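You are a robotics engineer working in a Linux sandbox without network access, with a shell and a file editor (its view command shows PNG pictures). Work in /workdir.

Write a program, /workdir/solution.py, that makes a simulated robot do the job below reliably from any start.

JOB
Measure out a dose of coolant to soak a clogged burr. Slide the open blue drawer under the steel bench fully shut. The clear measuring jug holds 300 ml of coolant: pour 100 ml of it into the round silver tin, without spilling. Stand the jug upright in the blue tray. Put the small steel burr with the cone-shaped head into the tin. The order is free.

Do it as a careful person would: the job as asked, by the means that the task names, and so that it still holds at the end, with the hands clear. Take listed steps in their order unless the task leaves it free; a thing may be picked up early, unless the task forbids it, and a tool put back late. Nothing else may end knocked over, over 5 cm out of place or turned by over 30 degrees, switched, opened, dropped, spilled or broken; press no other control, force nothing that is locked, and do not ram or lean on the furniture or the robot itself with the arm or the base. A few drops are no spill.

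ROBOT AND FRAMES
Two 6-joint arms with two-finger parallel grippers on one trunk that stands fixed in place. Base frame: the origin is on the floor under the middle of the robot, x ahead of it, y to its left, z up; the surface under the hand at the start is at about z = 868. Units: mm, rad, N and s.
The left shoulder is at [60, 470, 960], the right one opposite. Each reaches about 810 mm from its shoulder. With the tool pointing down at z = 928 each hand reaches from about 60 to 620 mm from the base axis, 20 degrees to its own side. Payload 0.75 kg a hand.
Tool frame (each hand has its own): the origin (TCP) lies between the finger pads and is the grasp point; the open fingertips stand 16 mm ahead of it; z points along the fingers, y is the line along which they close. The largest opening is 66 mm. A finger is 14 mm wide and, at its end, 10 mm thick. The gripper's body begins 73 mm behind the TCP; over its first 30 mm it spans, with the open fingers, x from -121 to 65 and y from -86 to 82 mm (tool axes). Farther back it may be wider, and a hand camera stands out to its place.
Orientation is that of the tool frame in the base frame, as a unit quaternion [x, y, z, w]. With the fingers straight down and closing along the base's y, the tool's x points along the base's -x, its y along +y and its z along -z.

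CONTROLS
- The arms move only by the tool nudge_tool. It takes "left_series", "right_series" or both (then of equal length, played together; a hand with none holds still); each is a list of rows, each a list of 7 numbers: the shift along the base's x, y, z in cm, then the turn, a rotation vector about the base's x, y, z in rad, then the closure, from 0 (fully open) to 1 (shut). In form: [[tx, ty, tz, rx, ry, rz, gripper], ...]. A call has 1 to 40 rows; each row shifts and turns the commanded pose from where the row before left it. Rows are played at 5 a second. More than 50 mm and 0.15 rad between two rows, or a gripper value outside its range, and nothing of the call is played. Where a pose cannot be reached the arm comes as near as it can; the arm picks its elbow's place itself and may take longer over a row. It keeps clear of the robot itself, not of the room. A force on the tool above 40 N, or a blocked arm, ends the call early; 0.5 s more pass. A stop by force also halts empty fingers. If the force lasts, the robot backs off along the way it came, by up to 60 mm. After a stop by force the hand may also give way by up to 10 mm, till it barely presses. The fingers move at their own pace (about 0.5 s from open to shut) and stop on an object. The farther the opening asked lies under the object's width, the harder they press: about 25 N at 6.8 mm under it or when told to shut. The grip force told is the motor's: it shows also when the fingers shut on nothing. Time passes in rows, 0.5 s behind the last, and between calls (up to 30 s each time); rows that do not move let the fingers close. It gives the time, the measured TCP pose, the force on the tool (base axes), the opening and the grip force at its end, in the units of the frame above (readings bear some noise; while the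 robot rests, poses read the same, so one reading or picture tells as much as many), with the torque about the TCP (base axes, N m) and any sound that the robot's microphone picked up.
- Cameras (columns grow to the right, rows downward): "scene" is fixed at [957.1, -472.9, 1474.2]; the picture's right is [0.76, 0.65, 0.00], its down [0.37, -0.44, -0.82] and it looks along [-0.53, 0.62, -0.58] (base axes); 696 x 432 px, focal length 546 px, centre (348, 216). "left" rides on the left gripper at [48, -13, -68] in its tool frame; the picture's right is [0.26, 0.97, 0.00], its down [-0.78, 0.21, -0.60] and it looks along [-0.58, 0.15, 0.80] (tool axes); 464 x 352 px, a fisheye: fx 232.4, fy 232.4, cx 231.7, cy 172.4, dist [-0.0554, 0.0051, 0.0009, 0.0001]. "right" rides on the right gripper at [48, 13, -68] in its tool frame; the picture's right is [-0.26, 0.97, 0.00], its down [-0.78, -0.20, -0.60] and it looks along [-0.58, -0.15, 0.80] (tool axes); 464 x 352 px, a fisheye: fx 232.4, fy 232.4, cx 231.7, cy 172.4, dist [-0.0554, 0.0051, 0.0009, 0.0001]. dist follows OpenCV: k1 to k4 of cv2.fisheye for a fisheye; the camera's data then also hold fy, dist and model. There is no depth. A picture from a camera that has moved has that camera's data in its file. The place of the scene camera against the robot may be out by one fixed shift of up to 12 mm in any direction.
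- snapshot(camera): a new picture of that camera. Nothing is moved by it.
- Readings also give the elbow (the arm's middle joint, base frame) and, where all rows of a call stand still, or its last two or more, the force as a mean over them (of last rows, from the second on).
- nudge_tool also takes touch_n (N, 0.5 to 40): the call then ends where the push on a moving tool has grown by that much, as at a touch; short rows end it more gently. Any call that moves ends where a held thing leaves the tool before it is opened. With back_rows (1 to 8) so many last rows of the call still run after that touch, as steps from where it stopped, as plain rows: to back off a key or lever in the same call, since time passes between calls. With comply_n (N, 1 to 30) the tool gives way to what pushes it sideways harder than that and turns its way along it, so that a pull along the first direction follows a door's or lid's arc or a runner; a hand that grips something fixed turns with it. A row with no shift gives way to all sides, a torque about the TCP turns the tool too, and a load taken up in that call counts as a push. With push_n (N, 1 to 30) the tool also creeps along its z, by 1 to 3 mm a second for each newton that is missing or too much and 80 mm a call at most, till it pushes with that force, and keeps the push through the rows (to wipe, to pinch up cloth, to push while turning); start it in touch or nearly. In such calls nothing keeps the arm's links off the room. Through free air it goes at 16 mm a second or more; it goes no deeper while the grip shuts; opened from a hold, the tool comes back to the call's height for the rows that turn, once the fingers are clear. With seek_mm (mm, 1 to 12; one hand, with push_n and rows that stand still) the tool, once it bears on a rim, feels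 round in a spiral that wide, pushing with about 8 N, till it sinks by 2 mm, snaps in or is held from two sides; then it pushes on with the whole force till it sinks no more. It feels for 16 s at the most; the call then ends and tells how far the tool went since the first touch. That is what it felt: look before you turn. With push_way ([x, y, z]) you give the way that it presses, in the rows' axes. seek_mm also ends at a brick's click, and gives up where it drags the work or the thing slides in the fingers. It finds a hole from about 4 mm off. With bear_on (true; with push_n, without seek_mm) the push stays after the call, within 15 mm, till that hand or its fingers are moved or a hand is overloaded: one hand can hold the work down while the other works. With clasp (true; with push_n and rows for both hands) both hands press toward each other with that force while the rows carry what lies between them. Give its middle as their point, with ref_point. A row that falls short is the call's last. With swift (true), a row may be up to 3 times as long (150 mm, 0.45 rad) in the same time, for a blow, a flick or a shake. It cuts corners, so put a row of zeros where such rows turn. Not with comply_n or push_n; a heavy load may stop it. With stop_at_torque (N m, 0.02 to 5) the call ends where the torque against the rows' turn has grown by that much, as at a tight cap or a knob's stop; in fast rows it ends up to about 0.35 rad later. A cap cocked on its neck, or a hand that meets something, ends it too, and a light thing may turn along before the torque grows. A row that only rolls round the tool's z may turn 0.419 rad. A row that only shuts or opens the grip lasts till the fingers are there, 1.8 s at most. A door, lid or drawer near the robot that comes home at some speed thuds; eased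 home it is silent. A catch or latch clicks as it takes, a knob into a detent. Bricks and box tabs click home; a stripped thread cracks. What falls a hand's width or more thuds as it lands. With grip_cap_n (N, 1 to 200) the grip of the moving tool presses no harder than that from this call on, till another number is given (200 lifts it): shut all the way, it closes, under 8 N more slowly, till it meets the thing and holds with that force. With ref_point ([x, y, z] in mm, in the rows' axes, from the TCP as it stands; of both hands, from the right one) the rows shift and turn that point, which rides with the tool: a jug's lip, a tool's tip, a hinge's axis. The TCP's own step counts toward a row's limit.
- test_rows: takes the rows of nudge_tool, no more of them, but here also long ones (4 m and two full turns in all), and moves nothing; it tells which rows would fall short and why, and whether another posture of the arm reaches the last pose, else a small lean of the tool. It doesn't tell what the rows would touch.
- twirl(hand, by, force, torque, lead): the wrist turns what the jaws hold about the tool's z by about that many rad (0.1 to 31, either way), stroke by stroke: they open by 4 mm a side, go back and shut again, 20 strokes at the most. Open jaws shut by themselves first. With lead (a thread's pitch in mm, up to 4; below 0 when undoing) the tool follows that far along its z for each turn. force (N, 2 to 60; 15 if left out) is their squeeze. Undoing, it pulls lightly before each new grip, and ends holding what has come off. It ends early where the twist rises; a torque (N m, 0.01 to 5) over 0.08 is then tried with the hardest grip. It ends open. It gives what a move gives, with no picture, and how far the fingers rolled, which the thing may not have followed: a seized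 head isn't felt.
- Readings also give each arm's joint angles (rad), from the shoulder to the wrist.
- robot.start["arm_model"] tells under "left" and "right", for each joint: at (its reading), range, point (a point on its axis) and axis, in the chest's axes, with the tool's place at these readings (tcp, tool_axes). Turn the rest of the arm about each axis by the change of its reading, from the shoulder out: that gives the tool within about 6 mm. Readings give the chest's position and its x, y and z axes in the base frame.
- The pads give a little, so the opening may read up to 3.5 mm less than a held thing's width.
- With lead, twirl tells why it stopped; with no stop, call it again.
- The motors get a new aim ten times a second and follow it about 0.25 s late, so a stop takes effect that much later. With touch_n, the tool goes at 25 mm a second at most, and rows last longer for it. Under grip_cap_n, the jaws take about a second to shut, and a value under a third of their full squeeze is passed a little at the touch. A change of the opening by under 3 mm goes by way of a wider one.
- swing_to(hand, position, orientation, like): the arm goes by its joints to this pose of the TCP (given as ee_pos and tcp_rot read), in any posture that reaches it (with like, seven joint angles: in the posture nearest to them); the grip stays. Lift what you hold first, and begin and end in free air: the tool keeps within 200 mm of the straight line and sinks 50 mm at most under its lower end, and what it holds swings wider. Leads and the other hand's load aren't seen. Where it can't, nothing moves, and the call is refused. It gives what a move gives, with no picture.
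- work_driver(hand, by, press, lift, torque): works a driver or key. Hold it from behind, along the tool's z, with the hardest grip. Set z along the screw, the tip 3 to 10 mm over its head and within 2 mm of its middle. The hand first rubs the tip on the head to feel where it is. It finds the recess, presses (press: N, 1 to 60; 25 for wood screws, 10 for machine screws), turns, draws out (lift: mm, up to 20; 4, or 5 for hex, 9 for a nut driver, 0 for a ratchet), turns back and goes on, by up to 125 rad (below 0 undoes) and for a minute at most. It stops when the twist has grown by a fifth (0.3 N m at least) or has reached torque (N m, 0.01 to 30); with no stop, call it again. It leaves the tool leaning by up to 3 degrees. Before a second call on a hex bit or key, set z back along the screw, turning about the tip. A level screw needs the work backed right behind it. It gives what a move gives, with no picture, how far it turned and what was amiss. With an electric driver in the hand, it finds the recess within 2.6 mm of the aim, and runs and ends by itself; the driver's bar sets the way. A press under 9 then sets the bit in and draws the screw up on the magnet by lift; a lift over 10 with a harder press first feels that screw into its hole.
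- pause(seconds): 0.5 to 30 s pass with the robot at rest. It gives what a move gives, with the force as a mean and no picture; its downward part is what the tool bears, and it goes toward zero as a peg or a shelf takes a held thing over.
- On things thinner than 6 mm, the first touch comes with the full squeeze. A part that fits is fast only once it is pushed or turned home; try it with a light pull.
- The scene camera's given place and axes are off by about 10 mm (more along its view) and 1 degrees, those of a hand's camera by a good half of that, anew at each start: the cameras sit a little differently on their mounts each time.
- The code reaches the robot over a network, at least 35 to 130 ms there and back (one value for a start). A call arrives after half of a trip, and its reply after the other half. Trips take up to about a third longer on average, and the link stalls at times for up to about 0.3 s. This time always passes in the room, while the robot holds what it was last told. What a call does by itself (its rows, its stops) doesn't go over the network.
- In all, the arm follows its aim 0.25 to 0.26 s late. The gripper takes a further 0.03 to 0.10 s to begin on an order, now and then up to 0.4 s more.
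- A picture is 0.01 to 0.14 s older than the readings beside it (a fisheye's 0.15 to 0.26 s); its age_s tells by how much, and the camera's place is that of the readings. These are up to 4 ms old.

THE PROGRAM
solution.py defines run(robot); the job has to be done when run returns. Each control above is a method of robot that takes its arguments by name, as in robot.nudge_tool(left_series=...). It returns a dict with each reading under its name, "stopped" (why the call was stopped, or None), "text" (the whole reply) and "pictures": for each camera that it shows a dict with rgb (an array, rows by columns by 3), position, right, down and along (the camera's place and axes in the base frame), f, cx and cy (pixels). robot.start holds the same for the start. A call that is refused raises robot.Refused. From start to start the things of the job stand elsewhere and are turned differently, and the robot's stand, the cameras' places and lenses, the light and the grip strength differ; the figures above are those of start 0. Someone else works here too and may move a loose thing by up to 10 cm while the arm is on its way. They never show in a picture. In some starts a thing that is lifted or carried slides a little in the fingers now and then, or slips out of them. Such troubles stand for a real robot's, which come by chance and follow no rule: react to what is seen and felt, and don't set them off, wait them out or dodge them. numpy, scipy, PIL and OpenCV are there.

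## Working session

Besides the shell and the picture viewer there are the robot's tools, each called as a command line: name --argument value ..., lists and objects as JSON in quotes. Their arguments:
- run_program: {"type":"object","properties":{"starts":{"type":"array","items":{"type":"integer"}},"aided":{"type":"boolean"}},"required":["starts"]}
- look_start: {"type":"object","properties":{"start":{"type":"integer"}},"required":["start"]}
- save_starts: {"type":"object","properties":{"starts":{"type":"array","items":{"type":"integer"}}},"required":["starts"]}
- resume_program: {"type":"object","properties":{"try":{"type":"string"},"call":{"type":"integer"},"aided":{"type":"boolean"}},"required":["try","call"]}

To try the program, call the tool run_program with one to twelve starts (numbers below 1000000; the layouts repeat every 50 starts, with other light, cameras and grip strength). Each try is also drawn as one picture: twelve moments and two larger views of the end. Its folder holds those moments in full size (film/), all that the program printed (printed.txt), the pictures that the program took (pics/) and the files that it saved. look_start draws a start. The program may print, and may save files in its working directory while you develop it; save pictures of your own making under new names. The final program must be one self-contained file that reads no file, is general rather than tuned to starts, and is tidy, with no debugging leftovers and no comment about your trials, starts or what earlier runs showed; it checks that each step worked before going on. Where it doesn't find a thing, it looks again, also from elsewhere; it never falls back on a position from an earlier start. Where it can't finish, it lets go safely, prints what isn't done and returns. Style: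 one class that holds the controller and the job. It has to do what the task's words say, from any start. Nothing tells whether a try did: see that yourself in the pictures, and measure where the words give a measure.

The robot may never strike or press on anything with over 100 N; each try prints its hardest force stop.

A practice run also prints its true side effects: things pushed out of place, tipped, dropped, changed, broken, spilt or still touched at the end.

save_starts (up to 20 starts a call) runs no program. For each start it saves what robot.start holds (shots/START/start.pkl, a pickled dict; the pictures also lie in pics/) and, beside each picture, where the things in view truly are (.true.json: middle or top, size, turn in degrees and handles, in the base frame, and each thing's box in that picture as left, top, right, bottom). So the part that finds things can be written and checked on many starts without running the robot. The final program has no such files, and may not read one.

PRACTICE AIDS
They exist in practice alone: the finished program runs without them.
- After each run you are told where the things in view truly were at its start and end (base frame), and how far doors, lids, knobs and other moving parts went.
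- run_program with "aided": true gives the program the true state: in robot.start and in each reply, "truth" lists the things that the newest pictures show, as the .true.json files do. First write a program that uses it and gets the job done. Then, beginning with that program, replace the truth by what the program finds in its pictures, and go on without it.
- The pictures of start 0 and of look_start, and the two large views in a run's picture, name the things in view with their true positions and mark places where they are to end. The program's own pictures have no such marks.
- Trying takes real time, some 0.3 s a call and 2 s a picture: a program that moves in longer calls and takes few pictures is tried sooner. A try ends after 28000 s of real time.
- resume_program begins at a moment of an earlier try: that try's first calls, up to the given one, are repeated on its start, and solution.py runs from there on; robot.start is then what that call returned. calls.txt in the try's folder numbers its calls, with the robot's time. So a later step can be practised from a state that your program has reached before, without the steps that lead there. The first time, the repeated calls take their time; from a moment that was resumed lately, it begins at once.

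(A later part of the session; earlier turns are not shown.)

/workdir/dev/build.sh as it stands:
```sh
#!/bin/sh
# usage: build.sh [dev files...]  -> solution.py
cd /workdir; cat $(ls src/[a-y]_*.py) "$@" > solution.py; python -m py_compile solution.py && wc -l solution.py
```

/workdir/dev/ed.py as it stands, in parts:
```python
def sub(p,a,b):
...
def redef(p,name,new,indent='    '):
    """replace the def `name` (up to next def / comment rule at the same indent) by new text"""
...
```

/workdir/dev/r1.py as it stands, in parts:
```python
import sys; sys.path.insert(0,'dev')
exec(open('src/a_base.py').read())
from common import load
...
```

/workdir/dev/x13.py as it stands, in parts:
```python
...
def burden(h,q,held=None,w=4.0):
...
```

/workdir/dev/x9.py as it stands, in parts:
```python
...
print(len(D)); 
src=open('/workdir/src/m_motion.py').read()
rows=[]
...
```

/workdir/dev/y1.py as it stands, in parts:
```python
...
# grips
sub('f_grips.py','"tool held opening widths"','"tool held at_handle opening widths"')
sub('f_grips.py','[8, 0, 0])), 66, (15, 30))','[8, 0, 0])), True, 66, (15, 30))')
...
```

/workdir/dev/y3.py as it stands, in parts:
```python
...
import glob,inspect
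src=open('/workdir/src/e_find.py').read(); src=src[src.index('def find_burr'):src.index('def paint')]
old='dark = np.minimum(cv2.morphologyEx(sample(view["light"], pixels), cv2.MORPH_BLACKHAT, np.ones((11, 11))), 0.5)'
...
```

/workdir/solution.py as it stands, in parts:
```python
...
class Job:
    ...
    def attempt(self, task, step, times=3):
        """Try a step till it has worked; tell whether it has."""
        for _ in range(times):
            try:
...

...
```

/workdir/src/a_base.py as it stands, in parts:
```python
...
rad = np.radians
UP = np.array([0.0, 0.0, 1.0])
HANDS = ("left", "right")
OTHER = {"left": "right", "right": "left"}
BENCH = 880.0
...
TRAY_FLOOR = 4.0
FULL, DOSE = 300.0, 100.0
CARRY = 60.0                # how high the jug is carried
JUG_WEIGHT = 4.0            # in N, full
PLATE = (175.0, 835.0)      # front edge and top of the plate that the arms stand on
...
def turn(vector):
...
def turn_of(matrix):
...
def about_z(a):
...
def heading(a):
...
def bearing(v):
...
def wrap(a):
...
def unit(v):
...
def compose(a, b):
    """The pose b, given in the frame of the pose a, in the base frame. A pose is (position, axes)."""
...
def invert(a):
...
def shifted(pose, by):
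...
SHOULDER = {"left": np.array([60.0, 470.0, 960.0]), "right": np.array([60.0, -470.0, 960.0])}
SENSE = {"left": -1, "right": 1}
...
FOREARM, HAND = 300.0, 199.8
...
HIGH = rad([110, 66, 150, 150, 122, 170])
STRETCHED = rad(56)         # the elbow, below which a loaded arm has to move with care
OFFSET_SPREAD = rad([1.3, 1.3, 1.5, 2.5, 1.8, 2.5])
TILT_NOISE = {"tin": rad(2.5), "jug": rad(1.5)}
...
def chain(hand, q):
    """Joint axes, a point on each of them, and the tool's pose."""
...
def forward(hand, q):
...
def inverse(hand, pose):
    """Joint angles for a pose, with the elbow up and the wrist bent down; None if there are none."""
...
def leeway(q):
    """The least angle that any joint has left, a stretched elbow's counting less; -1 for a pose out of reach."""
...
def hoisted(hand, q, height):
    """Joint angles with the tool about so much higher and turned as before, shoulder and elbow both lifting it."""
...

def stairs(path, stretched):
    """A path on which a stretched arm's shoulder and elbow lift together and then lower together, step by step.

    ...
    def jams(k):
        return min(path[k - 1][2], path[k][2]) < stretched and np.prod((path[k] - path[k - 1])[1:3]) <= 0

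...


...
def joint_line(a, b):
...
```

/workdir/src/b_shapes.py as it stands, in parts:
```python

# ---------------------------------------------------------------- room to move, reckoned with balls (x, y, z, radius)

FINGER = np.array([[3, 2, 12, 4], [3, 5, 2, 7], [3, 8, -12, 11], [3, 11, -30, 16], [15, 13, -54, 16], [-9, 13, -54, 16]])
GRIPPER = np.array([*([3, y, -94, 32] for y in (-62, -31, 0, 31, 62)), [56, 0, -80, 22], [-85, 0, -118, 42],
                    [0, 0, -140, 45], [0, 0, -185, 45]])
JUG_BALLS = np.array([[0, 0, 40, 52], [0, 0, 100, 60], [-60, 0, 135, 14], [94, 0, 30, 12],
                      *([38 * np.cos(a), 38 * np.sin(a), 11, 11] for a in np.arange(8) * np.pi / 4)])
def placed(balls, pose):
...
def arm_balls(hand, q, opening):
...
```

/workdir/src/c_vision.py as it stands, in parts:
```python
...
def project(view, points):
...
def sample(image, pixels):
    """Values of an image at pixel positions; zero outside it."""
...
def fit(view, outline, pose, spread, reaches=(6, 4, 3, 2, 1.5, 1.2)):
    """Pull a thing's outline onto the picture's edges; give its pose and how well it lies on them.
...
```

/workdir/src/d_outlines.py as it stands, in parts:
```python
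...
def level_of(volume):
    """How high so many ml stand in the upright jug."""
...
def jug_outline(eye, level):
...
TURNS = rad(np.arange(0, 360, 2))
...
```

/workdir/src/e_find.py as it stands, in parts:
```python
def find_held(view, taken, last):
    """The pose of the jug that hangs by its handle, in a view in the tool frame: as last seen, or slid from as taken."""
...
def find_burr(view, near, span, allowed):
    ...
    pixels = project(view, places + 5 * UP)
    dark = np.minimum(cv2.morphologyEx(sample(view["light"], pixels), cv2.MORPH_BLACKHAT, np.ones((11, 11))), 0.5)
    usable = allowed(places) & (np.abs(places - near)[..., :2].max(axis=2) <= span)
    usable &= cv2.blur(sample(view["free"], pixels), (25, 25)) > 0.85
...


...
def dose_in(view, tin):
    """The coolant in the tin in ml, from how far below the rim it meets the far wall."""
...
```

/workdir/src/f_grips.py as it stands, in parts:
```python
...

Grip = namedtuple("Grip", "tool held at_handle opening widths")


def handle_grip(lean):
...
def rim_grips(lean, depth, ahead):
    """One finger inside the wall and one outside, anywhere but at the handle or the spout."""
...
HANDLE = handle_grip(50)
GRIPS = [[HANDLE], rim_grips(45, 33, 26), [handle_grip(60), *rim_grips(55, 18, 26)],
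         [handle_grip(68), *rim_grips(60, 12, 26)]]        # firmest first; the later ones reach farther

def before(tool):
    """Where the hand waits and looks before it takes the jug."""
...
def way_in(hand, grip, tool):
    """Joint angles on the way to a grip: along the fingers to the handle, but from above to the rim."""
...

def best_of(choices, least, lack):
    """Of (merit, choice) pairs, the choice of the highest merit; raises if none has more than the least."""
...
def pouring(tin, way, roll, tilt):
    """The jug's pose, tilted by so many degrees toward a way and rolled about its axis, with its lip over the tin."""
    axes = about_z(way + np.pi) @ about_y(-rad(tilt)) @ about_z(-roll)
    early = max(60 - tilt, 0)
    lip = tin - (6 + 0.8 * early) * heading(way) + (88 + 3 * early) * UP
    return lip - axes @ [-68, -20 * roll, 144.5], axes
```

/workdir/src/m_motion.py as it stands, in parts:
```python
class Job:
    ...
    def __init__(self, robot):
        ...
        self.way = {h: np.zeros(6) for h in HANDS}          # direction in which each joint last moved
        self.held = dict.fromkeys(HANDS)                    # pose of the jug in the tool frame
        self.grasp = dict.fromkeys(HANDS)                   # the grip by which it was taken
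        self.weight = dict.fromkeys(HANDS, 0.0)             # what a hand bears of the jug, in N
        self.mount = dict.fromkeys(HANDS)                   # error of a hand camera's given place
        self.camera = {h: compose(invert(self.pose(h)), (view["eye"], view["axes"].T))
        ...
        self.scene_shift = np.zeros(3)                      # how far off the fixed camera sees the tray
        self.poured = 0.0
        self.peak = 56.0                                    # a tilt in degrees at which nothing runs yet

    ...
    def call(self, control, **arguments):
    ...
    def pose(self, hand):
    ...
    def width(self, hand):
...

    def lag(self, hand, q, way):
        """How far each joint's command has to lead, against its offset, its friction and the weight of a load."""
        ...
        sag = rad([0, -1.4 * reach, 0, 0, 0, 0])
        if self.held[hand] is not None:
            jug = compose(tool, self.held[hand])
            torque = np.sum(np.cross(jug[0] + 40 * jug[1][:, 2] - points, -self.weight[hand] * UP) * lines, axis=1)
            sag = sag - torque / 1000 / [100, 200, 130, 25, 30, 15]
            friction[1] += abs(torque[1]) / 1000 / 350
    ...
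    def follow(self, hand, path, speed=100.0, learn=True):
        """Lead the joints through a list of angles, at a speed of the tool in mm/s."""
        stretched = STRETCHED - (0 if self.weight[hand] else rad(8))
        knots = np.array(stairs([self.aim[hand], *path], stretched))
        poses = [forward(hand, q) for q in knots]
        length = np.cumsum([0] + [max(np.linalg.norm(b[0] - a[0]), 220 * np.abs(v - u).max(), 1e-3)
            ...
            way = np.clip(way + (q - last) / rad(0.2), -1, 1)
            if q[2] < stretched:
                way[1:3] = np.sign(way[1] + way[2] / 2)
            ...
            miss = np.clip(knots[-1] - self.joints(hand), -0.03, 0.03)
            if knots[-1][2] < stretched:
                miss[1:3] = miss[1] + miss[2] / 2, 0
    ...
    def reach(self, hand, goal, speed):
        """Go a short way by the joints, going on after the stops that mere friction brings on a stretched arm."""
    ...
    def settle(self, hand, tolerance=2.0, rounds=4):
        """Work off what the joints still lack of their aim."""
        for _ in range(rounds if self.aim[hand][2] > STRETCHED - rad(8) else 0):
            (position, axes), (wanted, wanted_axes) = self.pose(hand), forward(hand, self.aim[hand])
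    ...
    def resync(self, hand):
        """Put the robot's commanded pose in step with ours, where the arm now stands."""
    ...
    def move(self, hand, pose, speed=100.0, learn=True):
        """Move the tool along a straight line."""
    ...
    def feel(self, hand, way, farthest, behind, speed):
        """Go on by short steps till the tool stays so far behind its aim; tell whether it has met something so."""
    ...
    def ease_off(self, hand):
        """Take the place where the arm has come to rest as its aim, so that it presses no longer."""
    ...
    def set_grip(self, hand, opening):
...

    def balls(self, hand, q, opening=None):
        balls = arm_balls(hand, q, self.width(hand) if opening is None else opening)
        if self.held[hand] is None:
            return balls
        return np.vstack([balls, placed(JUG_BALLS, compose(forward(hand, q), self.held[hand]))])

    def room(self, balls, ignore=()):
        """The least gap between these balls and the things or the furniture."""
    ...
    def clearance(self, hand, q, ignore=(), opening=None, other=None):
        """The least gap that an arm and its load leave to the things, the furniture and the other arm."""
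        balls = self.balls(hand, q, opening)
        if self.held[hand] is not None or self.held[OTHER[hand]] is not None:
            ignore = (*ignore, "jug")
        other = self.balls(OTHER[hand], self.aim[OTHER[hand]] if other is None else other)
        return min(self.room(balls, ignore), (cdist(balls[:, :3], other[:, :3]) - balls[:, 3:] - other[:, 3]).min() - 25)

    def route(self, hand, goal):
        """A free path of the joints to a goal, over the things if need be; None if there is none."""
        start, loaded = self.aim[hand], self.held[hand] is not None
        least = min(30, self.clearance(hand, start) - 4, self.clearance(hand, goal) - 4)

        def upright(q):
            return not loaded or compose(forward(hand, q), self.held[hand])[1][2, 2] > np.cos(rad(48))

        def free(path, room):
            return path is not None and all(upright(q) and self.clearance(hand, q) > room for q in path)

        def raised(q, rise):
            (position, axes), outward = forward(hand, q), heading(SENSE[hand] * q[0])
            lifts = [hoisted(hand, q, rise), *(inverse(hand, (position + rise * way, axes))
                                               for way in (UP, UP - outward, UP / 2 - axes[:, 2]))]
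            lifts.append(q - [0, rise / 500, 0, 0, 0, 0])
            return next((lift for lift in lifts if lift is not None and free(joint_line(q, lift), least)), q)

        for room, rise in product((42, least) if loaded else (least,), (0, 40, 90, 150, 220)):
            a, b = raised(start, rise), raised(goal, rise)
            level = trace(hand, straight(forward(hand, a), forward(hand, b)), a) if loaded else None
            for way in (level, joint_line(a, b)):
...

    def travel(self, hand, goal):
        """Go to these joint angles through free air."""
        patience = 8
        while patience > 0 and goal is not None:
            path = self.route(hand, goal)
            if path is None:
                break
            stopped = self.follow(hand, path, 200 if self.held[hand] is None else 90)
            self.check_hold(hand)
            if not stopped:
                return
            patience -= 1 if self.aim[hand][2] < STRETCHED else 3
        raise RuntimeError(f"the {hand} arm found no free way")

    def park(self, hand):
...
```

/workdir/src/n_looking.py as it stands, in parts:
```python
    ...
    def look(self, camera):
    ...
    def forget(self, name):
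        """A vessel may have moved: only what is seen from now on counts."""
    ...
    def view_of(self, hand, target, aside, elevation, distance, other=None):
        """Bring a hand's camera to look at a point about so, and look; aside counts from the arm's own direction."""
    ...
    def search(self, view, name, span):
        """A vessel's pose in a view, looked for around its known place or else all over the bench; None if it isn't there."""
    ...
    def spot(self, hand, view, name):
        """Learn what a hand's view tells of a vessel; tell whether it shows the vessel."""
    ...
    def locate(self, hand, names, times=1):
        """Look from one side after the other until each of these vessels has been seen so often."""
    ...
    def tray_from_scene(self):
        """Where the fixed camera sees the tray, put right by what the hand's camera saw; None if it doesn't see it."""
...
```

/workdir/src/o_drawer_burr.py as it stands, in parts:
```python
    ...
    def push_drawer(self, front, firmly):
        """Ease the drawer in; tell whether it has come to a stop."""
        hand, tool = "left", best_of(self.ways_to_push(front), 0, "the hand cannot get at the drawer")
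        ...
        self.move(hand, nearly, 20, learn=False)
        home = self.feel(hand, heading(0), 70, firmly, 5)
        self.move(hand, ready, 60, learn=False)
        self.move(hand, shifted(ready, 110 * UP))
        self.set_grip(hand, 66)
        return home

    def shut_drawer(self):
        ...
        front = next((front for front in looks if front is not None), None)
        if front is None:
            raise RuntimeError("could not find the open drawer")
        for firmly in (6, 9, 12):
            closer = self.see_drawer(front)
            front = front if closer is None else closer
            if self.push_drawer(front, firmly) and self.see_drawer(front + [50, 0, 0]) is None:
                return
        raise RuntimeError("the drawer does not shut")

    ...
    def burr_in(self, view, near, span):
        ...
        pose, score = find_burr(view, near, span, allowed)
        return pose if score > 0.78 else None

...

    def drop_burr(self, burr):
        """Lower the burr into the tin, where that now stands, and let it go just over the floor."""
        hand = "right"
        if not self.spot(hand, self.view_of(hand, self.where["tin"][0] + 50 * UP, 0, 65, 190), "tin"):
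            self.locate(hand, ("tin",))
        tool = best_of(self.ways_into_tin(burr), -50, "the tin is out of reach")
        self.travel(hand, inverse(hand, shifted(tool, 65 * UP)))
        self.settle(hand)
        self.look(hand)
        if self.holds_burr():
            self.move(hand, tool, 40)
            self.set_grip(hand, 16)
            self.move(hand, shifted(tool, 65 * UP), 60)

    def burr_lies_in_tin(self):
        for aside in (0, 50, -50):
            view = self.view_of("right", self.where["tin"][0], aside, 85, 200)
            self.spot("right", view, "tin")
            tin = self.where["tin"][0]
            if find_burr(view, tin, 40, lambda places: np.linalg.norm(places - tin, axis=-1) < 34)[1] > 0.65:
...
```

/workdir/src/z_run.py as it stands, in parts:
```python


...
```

```bash
cd /workdir; cp -r src dev/src_019; cd dev; cat > e6.py <<'E'
from ed import *
sub('e_find.py','''    dark = np.minimum(cv2.morphologyEx(sample(view["light"], pixels), cv2.MORPH_BLACKHAT, np.ones((11, 11))), 0.5)
''','''    matt = cv2.morphologyEx(sample(view["light"], pixels), cv2.MORPH_OPEN, np.ones((3, 3)))
    dark = np.minimum(cv2.morphologyEx(matt, cv2.MORPH_BLACKHAT, np.ones((11, 11))), 0.5)
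''')
sub('a_base.py','''CARRY = 60.0                # how high the jug is carried
''','''LIFT, OVER = 28.0, 72.0     # how high the jug is carried beside the things, and over them
''')
sub('a_base.py','''STRETCHED = rad(56)         # the elbow, below which a loaded arm has to move with care
''','''STRETCHED = rad(56)         # the elbow, below which an arm cannot carry the jug freely
JAMMING = rad(48)           # the elbow, below which the joints' friction reads as a large force
BURDEN = 12.3               # the most that a shoulder is asked to lift, in N m
''')
sub('a_base.py','def stairs(path, stretched):','def stairs(path):')
sub('a_base.py','< stretched and np.prod((path[k] - path[k - 1])[1:3]) <= 0','< JAMMING and np.prod((path[k] - path[k - 1])[1:3]) <= 0')
sub('a_base.py','''

# ---------------------------------------------------------------- room to move''','''

def wrist_of(tool):
    return tool[0] - HAND * tool[1][:, 2]


def swung(hand, tool, out, waist, yaw):
    """A pose of the tool with the wrist farther out, the arm turned at its waist and the hand about the wrist."""
    arm, axes = wrist_of(tool) - SHOULDER[hand], about_z(waist + yaw) @ tool[1]
    return SHOULDER[hand] + about_z(waist) @ (arm + out * heading(bearing(arm))) + HAND * axes[:, 2], axes


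def swing(hand, start, goal, bulge=0, lead=0):
    """Poses of the tool, all as high and as tilted as the goal, that swing round from the start's place to it."""
    def polar(tool):
        arm = wrist_of(tool) - SHOULDER[hand]
        return np.array([np.hypot(arm[0], arm[1]), bearing(arm), wrap(bearing(tool[1][:, 2]) - bearing(arm))])

    back, t = polar(start) - polar(goal), np.linspace(1, 0, 200)[:, None]
    steps = back * t + np.array([4 * bulge, 0, lead * back[2]]) * t * (1 - t)
    poses = [swung(hand, goal, *step) for step in steps]
    ends = np.array([[position, position + 60 * axes[:, 2]] for position, axes in poses])
    gone = np.r_[0, np.linalg.norm(np.diff(ends, axis=0), axis=2).max(axis=1).cumsum() + 1e-6 * np.arange(1, 200)]
    return [poses[k] for k in np.searchsorted(gone, np.linspace(0, gone[-1], int(gone[-1] / 20) + 2))]


# ---------------------------------------------------------------- room to move''')
sub('f_grips.py','''Grip = namedtuple("Grip", "tool held at_handle opening widths")
''','''Grip = namedtuple("Grip", "tool held at_handle opening widths")
Hold = namedtuple("Hold", "hand grip held weight taken strained")      # held is the jug's pose in the tool frame
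''')
sub('f_grips.py','rim_grips(55, 18, 26)','rim_grips(55, 18, 18)')
sub('f_grips.py','rim_grips(60, 12, 26)','rim_grips(60, 13, 18)')
sub('f_grips.py','''def best_of(''','''def burden(hold, q):
    """The torque in N m that the arm's own weight and the jug put on the shoulder."""
    _, points, tool = chain(hold.hand, q)
    masses = np.array([points[2], points[3], tool[0], compose(tool, hold.held)[0]])
    return (masses - points[0]) @ heading(SENSE[hold.hand] * q[0]) @ [9.35, 8.83, 5.08, hold.weight] / 1000


def lifted(hold, tool):
    """The tool's pose with the jug just off the bench; a strained arm lifts it by the wrist alone."""
    if not hold.strained:
        return shifted(tool, LIFT * UP)
    tip = turn(rad(10) * unit(np.cross(tool[1][:, 2], UP)))
    return wrist_of(tool) + HAND * tip @ tool[1][:, 2], tip @ tool[1]


def upright(pose):
    """Where the jug would stand on the bench under this pose."""
    return np.array([*pose[0][:2], BENCH]), about_z(bearing(pose[1][:, 0]))


def best_of(''')
sub('f_grips.py','''    early = max(60 - tilt, 0)
    lip = tin - (6 + 0.8 * early) * heading(way) + (88 + 3 * early) * UP
''','''    height = max(88, LIFT + 144.5 * np.cos(rad(tilt)) - 0.22 * tilt)
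    lip = tin - (6 + 0.8 * max(60 - tilt, 0)) * heading(way) + height * UP
''')

m='m_motion.py'
sub(m,'''        self.held = dict.fromkeys(HANDS)                    # pose of the jug in the tool frame
        self.grasp = dict.fromkeys(HANDS)                   # the grip by which it was taken
        self.weight = dict.fromkeys(HANDS, 0.0)             # what a hand bears of the jug, in N
''','''        self.hold = None                                    # how the jug is held, while it is
''')
sub(m,'''        self.poured = 0.0
''','''        self.pushed = False                                 # whether the drawer has been pushed to a stop
        self.poured = 0.0
''')
sub(m,'''    def lag(self''','''    def holds_jug(self, hand):
        return self.hold is not None and self.hold.hand == hand

    def lag(self''')
sub(m,'''        if self.held[hand] is not None:
            jug = compose(tool, self.held[hand])
            torque = np.sum(np.cross(jug[0] + 40 * jug[1][:, 2] - points, -self.weight[hand] * UP) * lines, axis=1)
''','''        if self.holds_jug(hand):
            jug = compose(tool, self.hold.held)
            torque = np.sum(np.cross(jug[0] + 40 * jug[1][:, 2] - points, -self.hold.weight * UP) * lines, axis=1)
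''')
sub(m,'''        stretched = STRETCHED - (0 if self.weight[hand] else rad(8))
        knots = np.array(stairs([self.aim[hand], *path], stretched))
''','''        knots = np.array(stairs([self.aim[hand], *path]))
''')
sub(m,'if q[2] < stretched:','if q[2] < JAMMING:')
sub(m,'if knots[-1][2] < stretched:','if knots[-1][2] < JAMMING:')
sub(m,'self.aim[hand][2] > STRETCHED - rad(8) else 0','self.aim[hand][2] > JAMMING else 0')
redef(m,'balls','''
    def balls(self, hand, q, opening=None):
        balls = arm_balls(hand, q, self.width(hand) if opening is None else opening)
        if not self.holds_jug(hand):
            return balls
        return np.vstack([balls, placed(JUG_BALLS, compose(forward(hand, q), self.hold.held))])
''')
sub(m,'''        if self.held[hand] is not None or self.held[OTHER[hand]] is not None:
            ignore = (*ignore, "jug")
''','''        ignore = (*ignore, "jug") if self.hold else ignore
''')
sub(m,'The least gap that an arm and its load leave','The least gap that an arm leaves')
redef(m,'route','''
    def route(self, hand, goal):
        """A free path of the joints to a goal, over the things if need be; None if there is none."""
        start = self.aim[hand]
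        least = min(30, self.clearance(hand, start) - 4, self.clearance(hand, goal) - 4)

        def free(a, b):
            return b is not None and all(self.clearance(hand, q) > least for q in joint_line(a, b))

        def raised(q, rise):
            (position, axes), outward = forward(hand, q), heading(SENSE[hand] * q[0])
            lifts = [hoisted(hand, q, rise), *(inverse(hand, (position + rise * way, axes))
                                               for way in (UP, UP - outward, UP / 2 - axes[:, 2]))]
            return next((lift for lift in (*lifts, q - [0, rise / 500, 0, 0, 0, 0]) if free(q, lift)), q)

        for rise in (0, 40, 90, 150, 220):
            a, b = raised(start, rise), raised(goal, rise)
            if free(a, b):
                return joint_line(start, a) + joint_line(a, b) + joint_line(b, goal)
        return None
''')
redef(m,'travel','''
    def travel(self, hand, goal):
        """Go to these joint angles through free air."""
        patience = 8
        while patience > 0 and goal is not None:
            path = self.route(hand, goal)
            if path is None:
                break
            if not self.follow(hand, path, 200):
                return
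            patience -= 1 if self.aim[hand][2] < STRETCHED else 3
        raise RuntimeError(f"the {hand} arm found no free way")
''')
E
python e6.py; cat > ../src/p_jug.py <<'E'

    # ------------------------------------------------------------ planning for the jug

    def hold_at(self, hand, grip, q):
        """The hold that a hand has on the standing jug at these joint angles."""
        hold = Hold(hand, grip, grip.held, JUG_WEIGHT - self.poured / 100, q, False)
        return hold._replace(strained=q[2] < STRETCHED or burden(hold, q) > BURDEN)

    def access(self, hand, grip, tool):
        """How freely a hand gets to this pose at the standing jug and away again; not above zero if it cannot."""
        path = [inverse(hand, tool)]
        path = path if path[0] is None else way_in(hand, grip, tool)
        least = min(*map(leeway, path), 0.3)
        if least <= 0:
            return least
        return min(least, *(self.room(arm_balls(hand, q, grip.opening), ("jug",)) / 80 for q in (path[0], path[-1])))

    def ease(self, hand, grip, tool):
        """As access, but the shoulder has to lift the jug there too; from about 0.1 on the arm carries it freely."""
        access, q = self.access(hand, grip, tool), inverse(hand, tool)
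        return access if access <= 0 else min(access, 0.08 + (BURDEN - burden(self.hold_at(hand, grip, q), q)) / 5)

    def room_on_bench(self, place):
        return min(self.room(placed(JUG_BALLS, place), ("jug", "bench")), place[0][0] - self.where["bench"][0][0] - 52)

    def room_in_tray(self, place):
        if "tray" not in self.where:
            return -1.0
        balls = placed(JUG_BALLS[JUG_BALLS[:, 2] < 50], compose(invert(self.where["tray"]), place))
        return ([195, 120] - np.abs(balls[:, :2]) - balls[:, 3:]).min()

    def rated(self, taker, places):
        """Those of these places that are free, the best first for a hand to take the jug by its handle there."""
        rated = []
        for place in places:
            room, toward = self.room_on_bench(place), SHOULDER[taker] - place[0]
            if room > 25:
                ease = self.ease(taker, HANDLE, compose(place, HANDLE.tool))
                merit = ease if ease > 0.12 else -0.3 - max(np.linalg.norm(toward) - 560, 0) / 300
                askew = abs(wrap(bearing(place[1][:, 0]) - bearing(toward)))
                rated.append((merit + min(room, 70) / 250 - askew / 10, place))
        return sorted(rated, key=lambda pair: -pair[0])

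    def bench_places(self, taker):
        spots = (np.array([x, y, BENCH]) for x in self.where["bench"][0][0] + np.arange(80, 231, 30) for y in range(-260, 221, 30))
        return self.rated(taker, ((spot, about_z(yaw)) for spot in spots for yaw in TURNS[::6]
                                  if np.linalg.norm(SHOULDER[taker] - spot) < 700))

    def ways_to_carry(self, hold, start, place):
        """Ways from these joint angles to a place, in legs and with their merits: low beside the things, high over them."""
        hand, goal = hold.hand, lifted(hold, compose(place, invert(hold.held)))

        def room(pose):
            return self.room(np.vstack([placed(GRIPPER, pose), placed(JUG_BALLS, compose(pose, hold.held))]), ("jug", "bench"))

        for bulge, lead in product((0,) if hold.strained else (0, -35, 35, -70), (0, 1, -1)):
            poses = swing(hand, forward(hand, start), goal, bulge, lead)
            rooms = np.array([room(pose) for pose in poses])
            tight = rooms < np.clip(min(rooms[0], rooms[-1]) - 3, 5, 20)
            xs = [compose(pose, hold.held)[0][0] for pose in poses]
            legs, cost = [], len(poses) / 10 + np.clip(40 - rooms, 0, 30).sum() / 30
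            for high, steps in groupby(range(len(poses) - 1), lambda k: tight[k] or tight[k + 1]):
                steps = list(steps)
                path = [inverse(hand, shifted(pose, high * (OVER - LIFT) * UP)) for pose in poses[steps[0]:steps[-1] + 2]]
                legs += [path[:1], *(path[k:k + 2] for k in range(1, len(path), 2))] if high else [path[:1], path[1:]]
                cost += high * len(steps) * (0.5 if hold.grip is HANDLE else 3)
            path = [start, *(q for leg in legs for q in leg)]
            if (all(q is not None for q in path) and np.abs(np.diff(path, axis=0)).max() < 0.7
                    and min(xs) > min(xs[0] - 5, xs[-1] - 5, self.where["bench"][0][0] + 45)
                    and not (tight.any() if hold.strained else
                             any(q[2] < STRETCHED - rad(5) or burden(hold, q) > BURDEN + 0.25 for q in path[2:]))):
                yield -cost / 100, legs

    def best_stand(self, hold, start, places, tries):
        """The merit and the place of the best of some rated places that the jug, held so, can be carried to."""
        handy = self.access if hold.strained else self.ease
        eases = ((merit, handy(hold.hand, hold.grip, compose(place, invert(hold.held))), place) for merit, place in places)
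        stands = islice(((merit + ease, place) for merit, ease, place in eases if ease > (0 if hold.strained else 0.1)), 8 * tries)
        now = compose(forward(hold.hand, start), hold.held)[0]
        stands = sorted(stands, key=lambda pair: np.linalg.norm(pair[1][0] - now) / 2000 - pair[0])
        carried = ((merit + max((way[0] for way in self.ways_to_carry(hold, start, place)), default=-99), place)
                   for merit, place in stands)
        return max(islice((pair for pair in carried if pair[0] > -9), tries), key=lambda pair: pair[0], default=(-99, None))

    def swung_places(self, hold, taker):
        """The rated places to which a strained arm can bring the jug, by its waist and wrist alone."""
        tools = (swung(hold.hand, forward(hold.hand, hold.taken), 0, rad(waist), rad(yaw))
                 for waist, yaw in product(range(-32, 33, 4), range(-170, 171, 10)))
        return self.rated(taker, (compose(tool, hold.held) for tool in tools if leeway(inverse(hold.hand, tool)) > 0))

    def best_grip(self, taker):
        """The hand and the grip to take the jug with: the taker's at the handle, or one that brings it there."""
        if self.ease(taker, HANDLE, compose(self.where["jug"], HANDLE.tool)) > 0.1:
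            return taker, HANDLE
        holds, places, best = [], self.bench_places(taker), (-9, None)
        for rank, grips in enumerate(GRIPS):
            for hand, grip in product(HANDS, grips):
                tool = compose(self.where["jug"], grip.tool)
                access = self.access(hand, grip, tool)
                if access > 0.005:
                    holds.append((4 * min(access, 0.07) + min(access, 0.2) - 0.15 * rank, self.hold_at(hand, grip, inverse(hand, tool))))
        for merit, hold in sorted(holds, key=lambda pair: -pair[0]):
            if merit + 0.35 > best[0]:
                stand, _ = self.best_stand(hold, hold.taken, self.swung_places(hold, taker) if hold.strained else places, 2)
                best = max(best, (merit + stand / 2, (hold.hand, hold.grip)), key=lambda pair: pair[0])
        return best_of([best], -9, "the jug is out of reach")

    # ------------------------------------------------------------ handling the jug

    def see_hold(self):
        """Learn how the jug now hangs in the fingers and tell whether it has slid; raise if it is lost or nearly so."""
        hand, grip, last = self.hold[:3]
        if not grip.widths[0] < self.width(hand) < grip.widths[1]:
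            self.release(upright(compose(self.pose(hand), last)))
            raise RuntimeError("the fingers have not got the jug")
        if grip is not HANDLE or self.hold.strained:
            return False
        for _ in range(2):
            view, (position, axes) = self.look(hand), self.pose(hand)
            view.update(eye=(view["eye"] - position) @ axes, axes=view["axes"] @ axes)
            seen, score = find_held(view, grip.held, last)
            if score > 0.33:
                break
        else:
            jug = compose((position, axes), last)
            seen = compose(invert((position, axes)), (upright(jug)[0], jug[1]))
        feet = project(view, np.array([pose[0] + 49 * pose[1][:, 0] for pose in (seen, last)]))
        slid = np.linalg.norm(feet[0] - feet[1]) > 1.5
        self.hold = self.hold._replace(held=seen if slid else last)
        if score <= 0.33 or invert(seen)[0][2] > grip.tool[0][2] + 20 or np.linalg.norm(turn_of(seen[1].T @ grip.held[1])) > 0.3:
            raise RuntimeError("the jug has slid far in the fingers")
        return slid

    def last_look(self, hand):
        """The jug's pose as a hand sees it from close by; None if it is not where it was."""
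        jug, level = self.where["jug"], level_of(FULL - self.poured)
        seen, score = fit(self.look(hand), lambda eye: jug_outline(eye, level), jug,
                          np.array([10, 10, 4, 0.03, 0.03, 0.08]), (10, 6, 4, 3, 2, 1.5))
        return seen if score > 0.3 and np.linalg.norm(seen[0] - jug[0]) < 20 else None

    def take_jug(self, hand, grip):
        """Shut the fingers on the jug, unless it has been moved meanwhile."""
        tool = compose(self.where["jug"], grip.tool)
        self.travel(hand, inverse(hand, before(tool)))
        self.settle(hand)
        seen = self.last_look(hand)
        path = [None] if seen is None else way_in(hand, grip, (compose(seen, grip.tool)[0], tool[1]))
        if min(map(leeway, path)) < 0:
            self.forget("jug")
            return
        self.set_grip(hand, grip.opening)
        for q in path[1:]:
            self.reach(hand, q, 30 if q is path[-1] else 60)
            self.settle(hand, 2.5, 2)
        self.set_grip(hand, 0)
        self.hold = self.hold_at(hand, grip, self.aim[hand])
        self.see_hold()

    def release(self, place):
        """Open the fingers and draw them back from the jug, which stands about at this place."""
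        hand, grip = self.hold[:2]
        self.hold, self.where["jug"] = None, upright(place)
        self.forget("jug")
        self.ease_off(hand)
        self.set_grip(hand, grip.opening)
        for q in way_in(hand, grip, forward(hand, self.aim[hand]))[-2::-1]:
            if q is not None:
                self.reach(hand, q, 50)
        self.set_grip(hand, 66)

    def carry(self, place):
        """Carry the jug to hang upright over a place, and see after each leg of the way that it is still held well."""
        hand = self.hold.hand
        for _ in range(8):
            for leg in best_of(self.ways_to_carry(self.hold, self.aim[hand], place), -9, "there is no free way for the jug"):
                heavy = max(burden(self.hold, q) for q in (self.aim[hand], *leg)) > BURDEN - 0.6
                stopped = self.follow(hand, leg, 35 if heavy or len(leg) == 1 else 60, learn=False)
                if self.see_hold() or stopped:
                    break
            else:
                return
        raise RuntimeError("the jug could not be carried")

    def put_jug(self, place):
        """Lower the jug onto the place under it, and let go once that bears it."""
        hand, tool = self.hold.hand, compose(place, invert(self.hold.held))
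        if self.hold.strained:
            self.move(hand, tool, 25, learn=False)
        else:
            height = min(14, self.pose(hand)[0][2] - tool[0][2])
            self.move(hand, shifted(tool, height * UP), 30, learn=False)
            self.feel(hand, -UP, 100, 6, 20)
        self.release(place)

    def stand_down(self):
        """Stand the jug at the nearest free place."""
        hand, tool = self.hold.hand, forward(self.hold.hand, self.aim[self.hold.hand])
        if self.hold.strained:
            tool = swing(hand, tool, forward(hand, self.hold.taken))[0]
            return self.put_jug(compose(tool, self.hold.held))
        below = upright(compose(tool, self.hold.held))
        shifts = (far * heading(way) for far in range(0, 200, 20) for way in TURNS[::15])
        shift = next((shift for shift in shifts if leeway(inverse(hand, shifted(tool, shift))) > 0.06
                      and max(room(shifted(below, shift)) for room in (self.room_on_bench, self.room_in_tray)) > 12), 0 * UP)
        self.move(hand, shifted(tool, shift), 40, learn=False)
        return self.put_jug(shifted(below, shift))

    def stand_for(self, taker):
        """Stand the jug on the bench where this hand can take it by the handle, or nearer to that."""
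        hold = self.hold
        self.park(OTHER[hold.hand])
        places = self.swung_places(hold, taker) if hold.strained else self.bench_places(taker)
        place = best_of([self.best_stand(hold, self.aim[hold.hand], places, 8)], -9, "there is no free place for the jug")
        self.carry(place)
        self.put_jug(place)

    def fetch(self, taker):
        """Get the jug into this hand, by its handle, shifting it on the bench first as often as that takes."""
        for _ in range(8):
            self.park(OTHER[taker])
            self.locate(taker, ("jug", "tin"))
            hand, grip = self.best_grip(taker)
            self.park(OTHER[hand])
            self.take_jug(hand, grip)
            if self.holds_jug(taker) and grip is HANDLE and not self.hold.strained:
                return
            if self.hold:
                self.stand_for(taker)
        raise RuntimeError("could not get hold of the jug")

    # ------------------------------------------------------------ pouring

    def tipped(self, way, roll, tilt):
        """The right arm's joints for a tilt of the jug over the tin."""
        return inverse("right", compose(pouring(self.where["tin"][0], way, roll, tilt), invert(self.hold.held)))

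    def ways_to_pour(self):
        tin = self.where["tin"][0]
        for aside, roll in product(rad(np.arange(40, 111, 5)), rad(np.arange(0, 25, 4))):
            way = bearing(tin - SHOULDER["right"]) + aside
            path = [self.tipped(way, roll, tilt) for tilt in (0, 20, 40, 50, 60, 68, 74)]
            least = min(map(leeway, path))
            if least > 0.04:
                room = min(self.room(self.balls("right", q), ("jug", "bench")) for q in path)
                footing = self.room_on_bench(upright(pouring(tin, way, roll, 0)))
                if room > 8:
                    yield (6 * min(least, 0.11) + min(room, 25) / 100 + min(footing, 15) / 200
                           - 2 * roll ** 2 - abs(aside - rad(75)) / 5), (way, roll)

    def tip(self, way, roll, start, end, speed):
        path = [self.tipped(way, roll, tilt) for tilt in np.linspace(start, end, int(abs(end - start) / 4) + 3)[1:]]
        if min(map(leeway, path)) < 0 or self.follow("right", path, speed, learn=False):
            raise RuntimeError("the arm could not tilt the jug")

    def gauge(self, tin):
        """The coolant in the tin in ml, as the left hand's camera sees it; None if the tin has left this pose."""
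        doses = []
        while not doses or (len(doses) < 3 and doses[0] > 0.8 * DOSE):
            view = self.look("left")
            seen, score = fit(view, tin_outline, tin, np.array([3, 3, 3, 0.01, 0.01, 1e-3]), (3, 2, 1.5, 1.2))
            if score < 0.4:
                return None
            doses.append(dose_in(view, seen))
        return np.median(doses)

    def instalments(self, way, roll, tin):
        """Tilt a little farther each time, reading the tin in between, when the jug is tilted back and the coolant at rest."""
        rest, peak = 44, self.peak + 4 * roll
        try:
            self.tip(way, roll, 0, rest, 60)
            self.settle("right", 3, 2)
            self.see_hold()
            while self.poured < DOSE - 3.5 and peak < 72 and self.gauge(tin) is not None:
                self.tip(way, roll, rest, peak - 4, 40)
                self.tip(way, roll, peak - 4, peak, 20)
                self.call("pause", seconds=2.5)
                rest, self.peak = peak - 6, max(self.peak, peak - 4 * roll - 3.5)
                self.tip(way, roll, peak, rest, 30)
                self.call("pause", seconds=1.5)
                dose = self.gauge(tin)
                if dose is None:
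                    break
                flowing, self.poured = dose > self.poured + 3, dose
                peak += -1.5 if self.see_hold() else np.clip((DOSE - dose - 5 * flowing) / 27, 0 if flowing else 0.25, 2.2)
        finally:
            if self.hold:
                self.hold = self.hold._replace(weight=JUG_WEIGHT - self.poured / 100)
                self.tip(way, roll, rest - 4, 0, 60)

    def pour_dose(self):
        self.fetch("right")
        for _ in range(5):
            tin = self.where["tin"][0]
            way, roll = best_of(self.ways_to_pour(), -1, "the jug cannot be brought over the tin")
            self.park("left")
            self.carry(upright(pouring(tin, way, roll, 0)))
            view = self.view_of("left", tin + 60 * UP, 25, 38, 280, self.tipped(way, roll, 72))
            if not self.spot("left", view, "tin"):
                self.locate("left", ("tin",))
                continue
            seen = self.search(view, "tin", 30)
            dose = None if seen is None else self.gauge(seen)
            if dose is None or np.linalg.norm(self.where["tin"][0] - tin) > 15:
                continue
            self.poured = dose
            if self.poured < DOSE - 3.5:
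                self.instalments(way, roll, seen)
            if self.poured >= DOSE - 3.5:
                return
        raise RuntimeError(f"the tin holds only about {self.poured:.0f} ml")

    # ------------------------------------------------------------ the tray

    def tray_places(self):
        """Places well inside the tray, the best first for the hand that holds the jug."""
        places = []
        for x, y, yaw in product(range(-120, 121, 20), range(-40, 41, 20), TURNS[::5]):
            place = compose(self.where["tray"], (np.array([x, y, TRAY_FLOOR]), about_z(yaw)))
            room = self.room_in_tray(place)
            if room > 15:
                places.append((min(room, 60) / 150 - np.hypot(x, y) / 2000, place))
        return sorted(places, key=lambda pair: -pair[0])

    def jug_in_tray(self):
        self.park("right")
        self.locate("left", ("jug",))
        self.locate_tray()
        x, y, _ = compose(invert(self.where["tray"]), self.where["jug"])[0]
        return abs(x) < 155 and abs(y) < 80

    def carry_to_tray(self):
        """Carry the jug over the tray, and on after it if it has been moved; give the place for the jug."""
        for _ in range(3):
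            place = best_of([self.best_stand(self.hold, self.aim["left"], self.tray_places(), 12)], -9, "the tray is out of reach")
            self.carry(place)
            tray = self.tray_from_scene()
            if tray is None or np.linalg.norm(tray[0] - self.where["tray"][0]) < 30:
                return place
            self.where["tray"] = tray
        raise RuntimeError("the tray does not stay in its place")

    def stow_jug(self):
        if self.hold:
            self.stand_for("left")
        for _ in range(3):
            if self.jug_in_tray():
                return
            self.fetch("left")
            self.put_jug(self.carry_to_tray())
        raise RuntimeError("the jug does not stand in the tray")
E
cat > ../src/r_job.py <<'E'

    # ------------------------------------------------------------ the whole job

    def recover(self):
        """Take up the arms where they stand after some trouble, and stand the jug down if it is held."""
        for hand in HANDS:
            self.resync(hand)
        if self.hold:
            self.stand_down()

    def let_go(self):
        """Let go of whatever is still held, low over the bench, and take both hands out of the way."""
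        if self.hold:
            self.stand_down()
        for hand in HANDS:
            self.set_grip(hand, 66)
            self.park(hand)

    def attempt(self, task, step, times):
        """Try a step till it has worked; tell whether it has."""
        for count in range(times):
            try:
                if count or self.troubled:
                    self.recover()
                self.troubled = False
                step()
                return True
            except (RuntimeError, self.robot.Refused) as trouble:
                print(f"Trouble in trying to {task}: {trouble}")
                self.troubled = True
        return False

    def work(self):
        steps = [("find the things", self.survey, 3), ("shut the drawer", self.shut_drawer, 3),
                 ("put the burr into the tin", self.put_burr, 3), ("pour the dose", self.pour_dose, 7),
                 ("stand the jug in the tray", self.stow_jug, 7), ("clear the hands", self.let_go, 3)]
        undone = [task for task, step, times in steps if not self.attempt(task, step, times)]
        print("Not done: " + "; ".join(undone) if undone else f"Done; the tin holds about {self.poured:.0f} ml.")
E
cat > e7.py <<'E'
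from ed import *
sub('r_job.py','if count or self.troubled:','if self.troubled:')
sub('r_job.py','for count in range(times):','for _ in range(times):')
sub('r_job.py','''                    self.recover()
                self.troubled = False
''','''                    self.recover()
''')
sub('r_job.py','''        if self.hold:
            self.stand_down()

    def let_go''','''        if self.hold:
            self.stand_down()
        self.troubled = False

    def let_go''')
sub('m_motion.py','''        self.pushed = False ''','''        self.troubled = False                               # whether a step has broken off
        self.pushed = False ''')
o='o_drawer_burr.py'
sub(o,'''        if front is None:
            raise RuntimeError("could not find the open drawer")
''','''        if front is None and self.pushed:
            return
        if front is None:
            raise RuntimeError("could not find the open drawer")
''')
sub(o,'''        home = self.feel(hand, heading(0), 70, firmly, 5)
''','''        self.pushed = self.feel(hand, heading(0), 70, firmly, 5)
''')
sub(o,'''        self.set_grip(hand, 66)
        return home
''','''        self.set_grip(hand, 66)
''')
sub(o,'''Ease the drawer in; tell whether it has come to a stop.''','''Ease the drawer in till it comes to a stop.''')
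sub(o,'''            if self.push_drawer(front, firmly) and self.see_drawer(front + [50, 0, 0]) is None:
''','''            self.push_drawer(front, firmly)
            if self.pushed and self.see_drawer(front + [50, 0, 0]) is None:
''')
sub(o,'return pose if score > 0.78 else None','return pose if score > (0.78 if span > 50 else 0.7) else None')
redef(o,'drop_burr','''
    def drop_burr(self, burr):
        """Lower the burr into the tin, where that now stands, and let it go just over the floor."""
        hand = "right"
        for _ in range(3):
            tin, tool = self.where["tin"][0], best_of(self.ways_into_tin(burr), -50, "the tin is out of reach")
            self.travel(hand, inverse(hand, shifted(tool, 65 * UP)))
            self.settle(hand)
            if not self.holds_burr():
                return
            if not self.spot(hand, self.look(hand), "tin"):
                self.locate(hand, ("tin",))
            elif np.linalg.norm(self.where["tin"][0] - tin) < 15:
                self.move(hand, shifted(tool, self.where["tin"][0] - tin), 40)
                self.set_grip(hand, 16)
                self.move(hand, shifted(tool, 65 * UP), 60)
                return
        raise RuntimeError("the tin does not stay in its place")
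''')
E
python e7.py; cd ..; dev/build.sh src/z_run.py
```

```text
1598 solution.pyTraceback (most recent call last):
  File "/workdir/dev/e6.py", line 16, in <module>
    sub('a_base.py','''
    ~~~^^^^^^^^^^^^^^^^
    
    
    ...<25 lines>...
    
    
    # ---------------------------------------------------------------- room to move''')
    ^^^^^^^^^^^^^^^^^^^^^^^^^^^^^^^^^^^^^^^^^^^^^^^^^^^^^^^^^^^^^^^^^^^^^^^^^^^^^^^^^^^
  File "/workdir/dev/ed.py", line 2, in sub
    p='/workdir/src/'+p; s=open(p).read(); assert s.count(a)==1,(p,a,s.count(a)); open(p,'w').write(s.replace(a,b))
                                                  ^^^^^^^^^^^^^
AssertionError: ('/workdir/src/a_base.py', '\n\n# ---------------------------------------------------------------- room to move', 0)
Traceback (most recent call last):
  File "/workdir/dev/e7.py", line 16, in <module>
    sub('m_motion.py','''        self.pushed = False ''','''        self.troubled = False                               # whether a step has broken off
    ~~~^^^^^^^^^^^^^^^^^^^^^^^^^^^^^^^^^^^^^^^^^^^^^^^^^^^^^^^^^^^^^^^^^^^^^^^^^^^^^^^^^^^^^^^^^^^^^^^^^^^^^^^^^^^^^^^^^^^^^^^^^^^^^^^^^^^^^^^^^^^^^^^^
  File "/workdir/dev/ed.py", line 2, in sub
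    p='/workdir/src/'+p; s=open(p).read(); assert s.count(a)==1,(p,a,s.count(a)); open(p,'w').write(s.replace(a,b))
                                                  ^^^^^^^^^^^^^
AssertionError: ('/workdir/src/m_motion.py', '        self.pushed = False ', 0)
```

```bash
cd /workdir/dev; cp src_019/{a_base,e_find,f_grips,m_motion,o_drawer_burr}.py ../src/; head -c 200 ../src/b_shapes.py; python - <<'E'
s=open('e6.py').read()
s=s.replace("""sub('a_base.py','''

# ---------------------------------------------------------------- room to move''','''
""","""open('/workdir/src/a_base.py','a').write('''
""").replace("""int(gone[-1] / 20) + 2))]


# ---------------------------------------------------------------- room to move''')""","""int(gone[-1] / 20) + 2))]
''')""")
open('e6.py','w').write(s)
s=open('e7.py').read()
i=s.index("sub('m_motion.py'"); open('e7.py','w').write('from ed import *\n'+s[i:])
E
python e6.py && python e7.py; cd ..; dev/build.sh src/z_run.py; grep -n 'self.held\|self.grasp\|self.weight\|holder\|CARRY\|check_hold' solution.py; cat src/r_job.py | head -40
```

```text
# ---------------------------------------------------------------- room to move, reckoned with balls (x, y, z, radius)

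FINGER = np.array([[3, 2, 12, 4], [3, 5, 2, 7], [3, 8, -12, 11], [3, 11, -30, 1642 solution.py

    # ------------------------------------------------------------ the whole job

    def recover(self):
        """Take up the arms where they stand after some trouble, and stand the jug down if it is held."""
        for hand in HANDS:
            self.resync(hand)
        if self.hold:
            self.stand_down()
        self.troubled = False

    def let_go(self):
        """Let go of whatever is still held, low over the bench, and take both hands out of the way."""
        if self.hold:
            self.stand_down()
        for hand in HANDS:
            self.set_grip(hand, 66)
            self.park(hand)

    def attempt(self, task, step, times):
        """Try a step till it has worked; tell whether it has."""
        for _ in range(times):
            try:
                if self.troubled:
                    self.recover()
                step()
                return True
            except (RuntimeError, self.robot.Refused) as trouble:
                print(f"Trouble in trying to {task}: {trouble}")
                self.troubled = True
        return False

    def work(self):
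        steps = [("find the things", self.survey, 3), ("shut the drawer", self.shut_drawer, 3),
                 ("put the burr into the tin", self.put_burr, 3), ("pour the dose", self.pour_dose, 7),
                 ("stand the jug in the tray", self.stow_jug, 7), ("clear the hands", self.let_go, 3)]
        undone = [task for task, step, times in steps if not self.attempt(task, step, times)]
        print("Not done: " + "; ".join(undone) if undone else f"Done; the tin holds about {self.poured:.0f} ml.")
```

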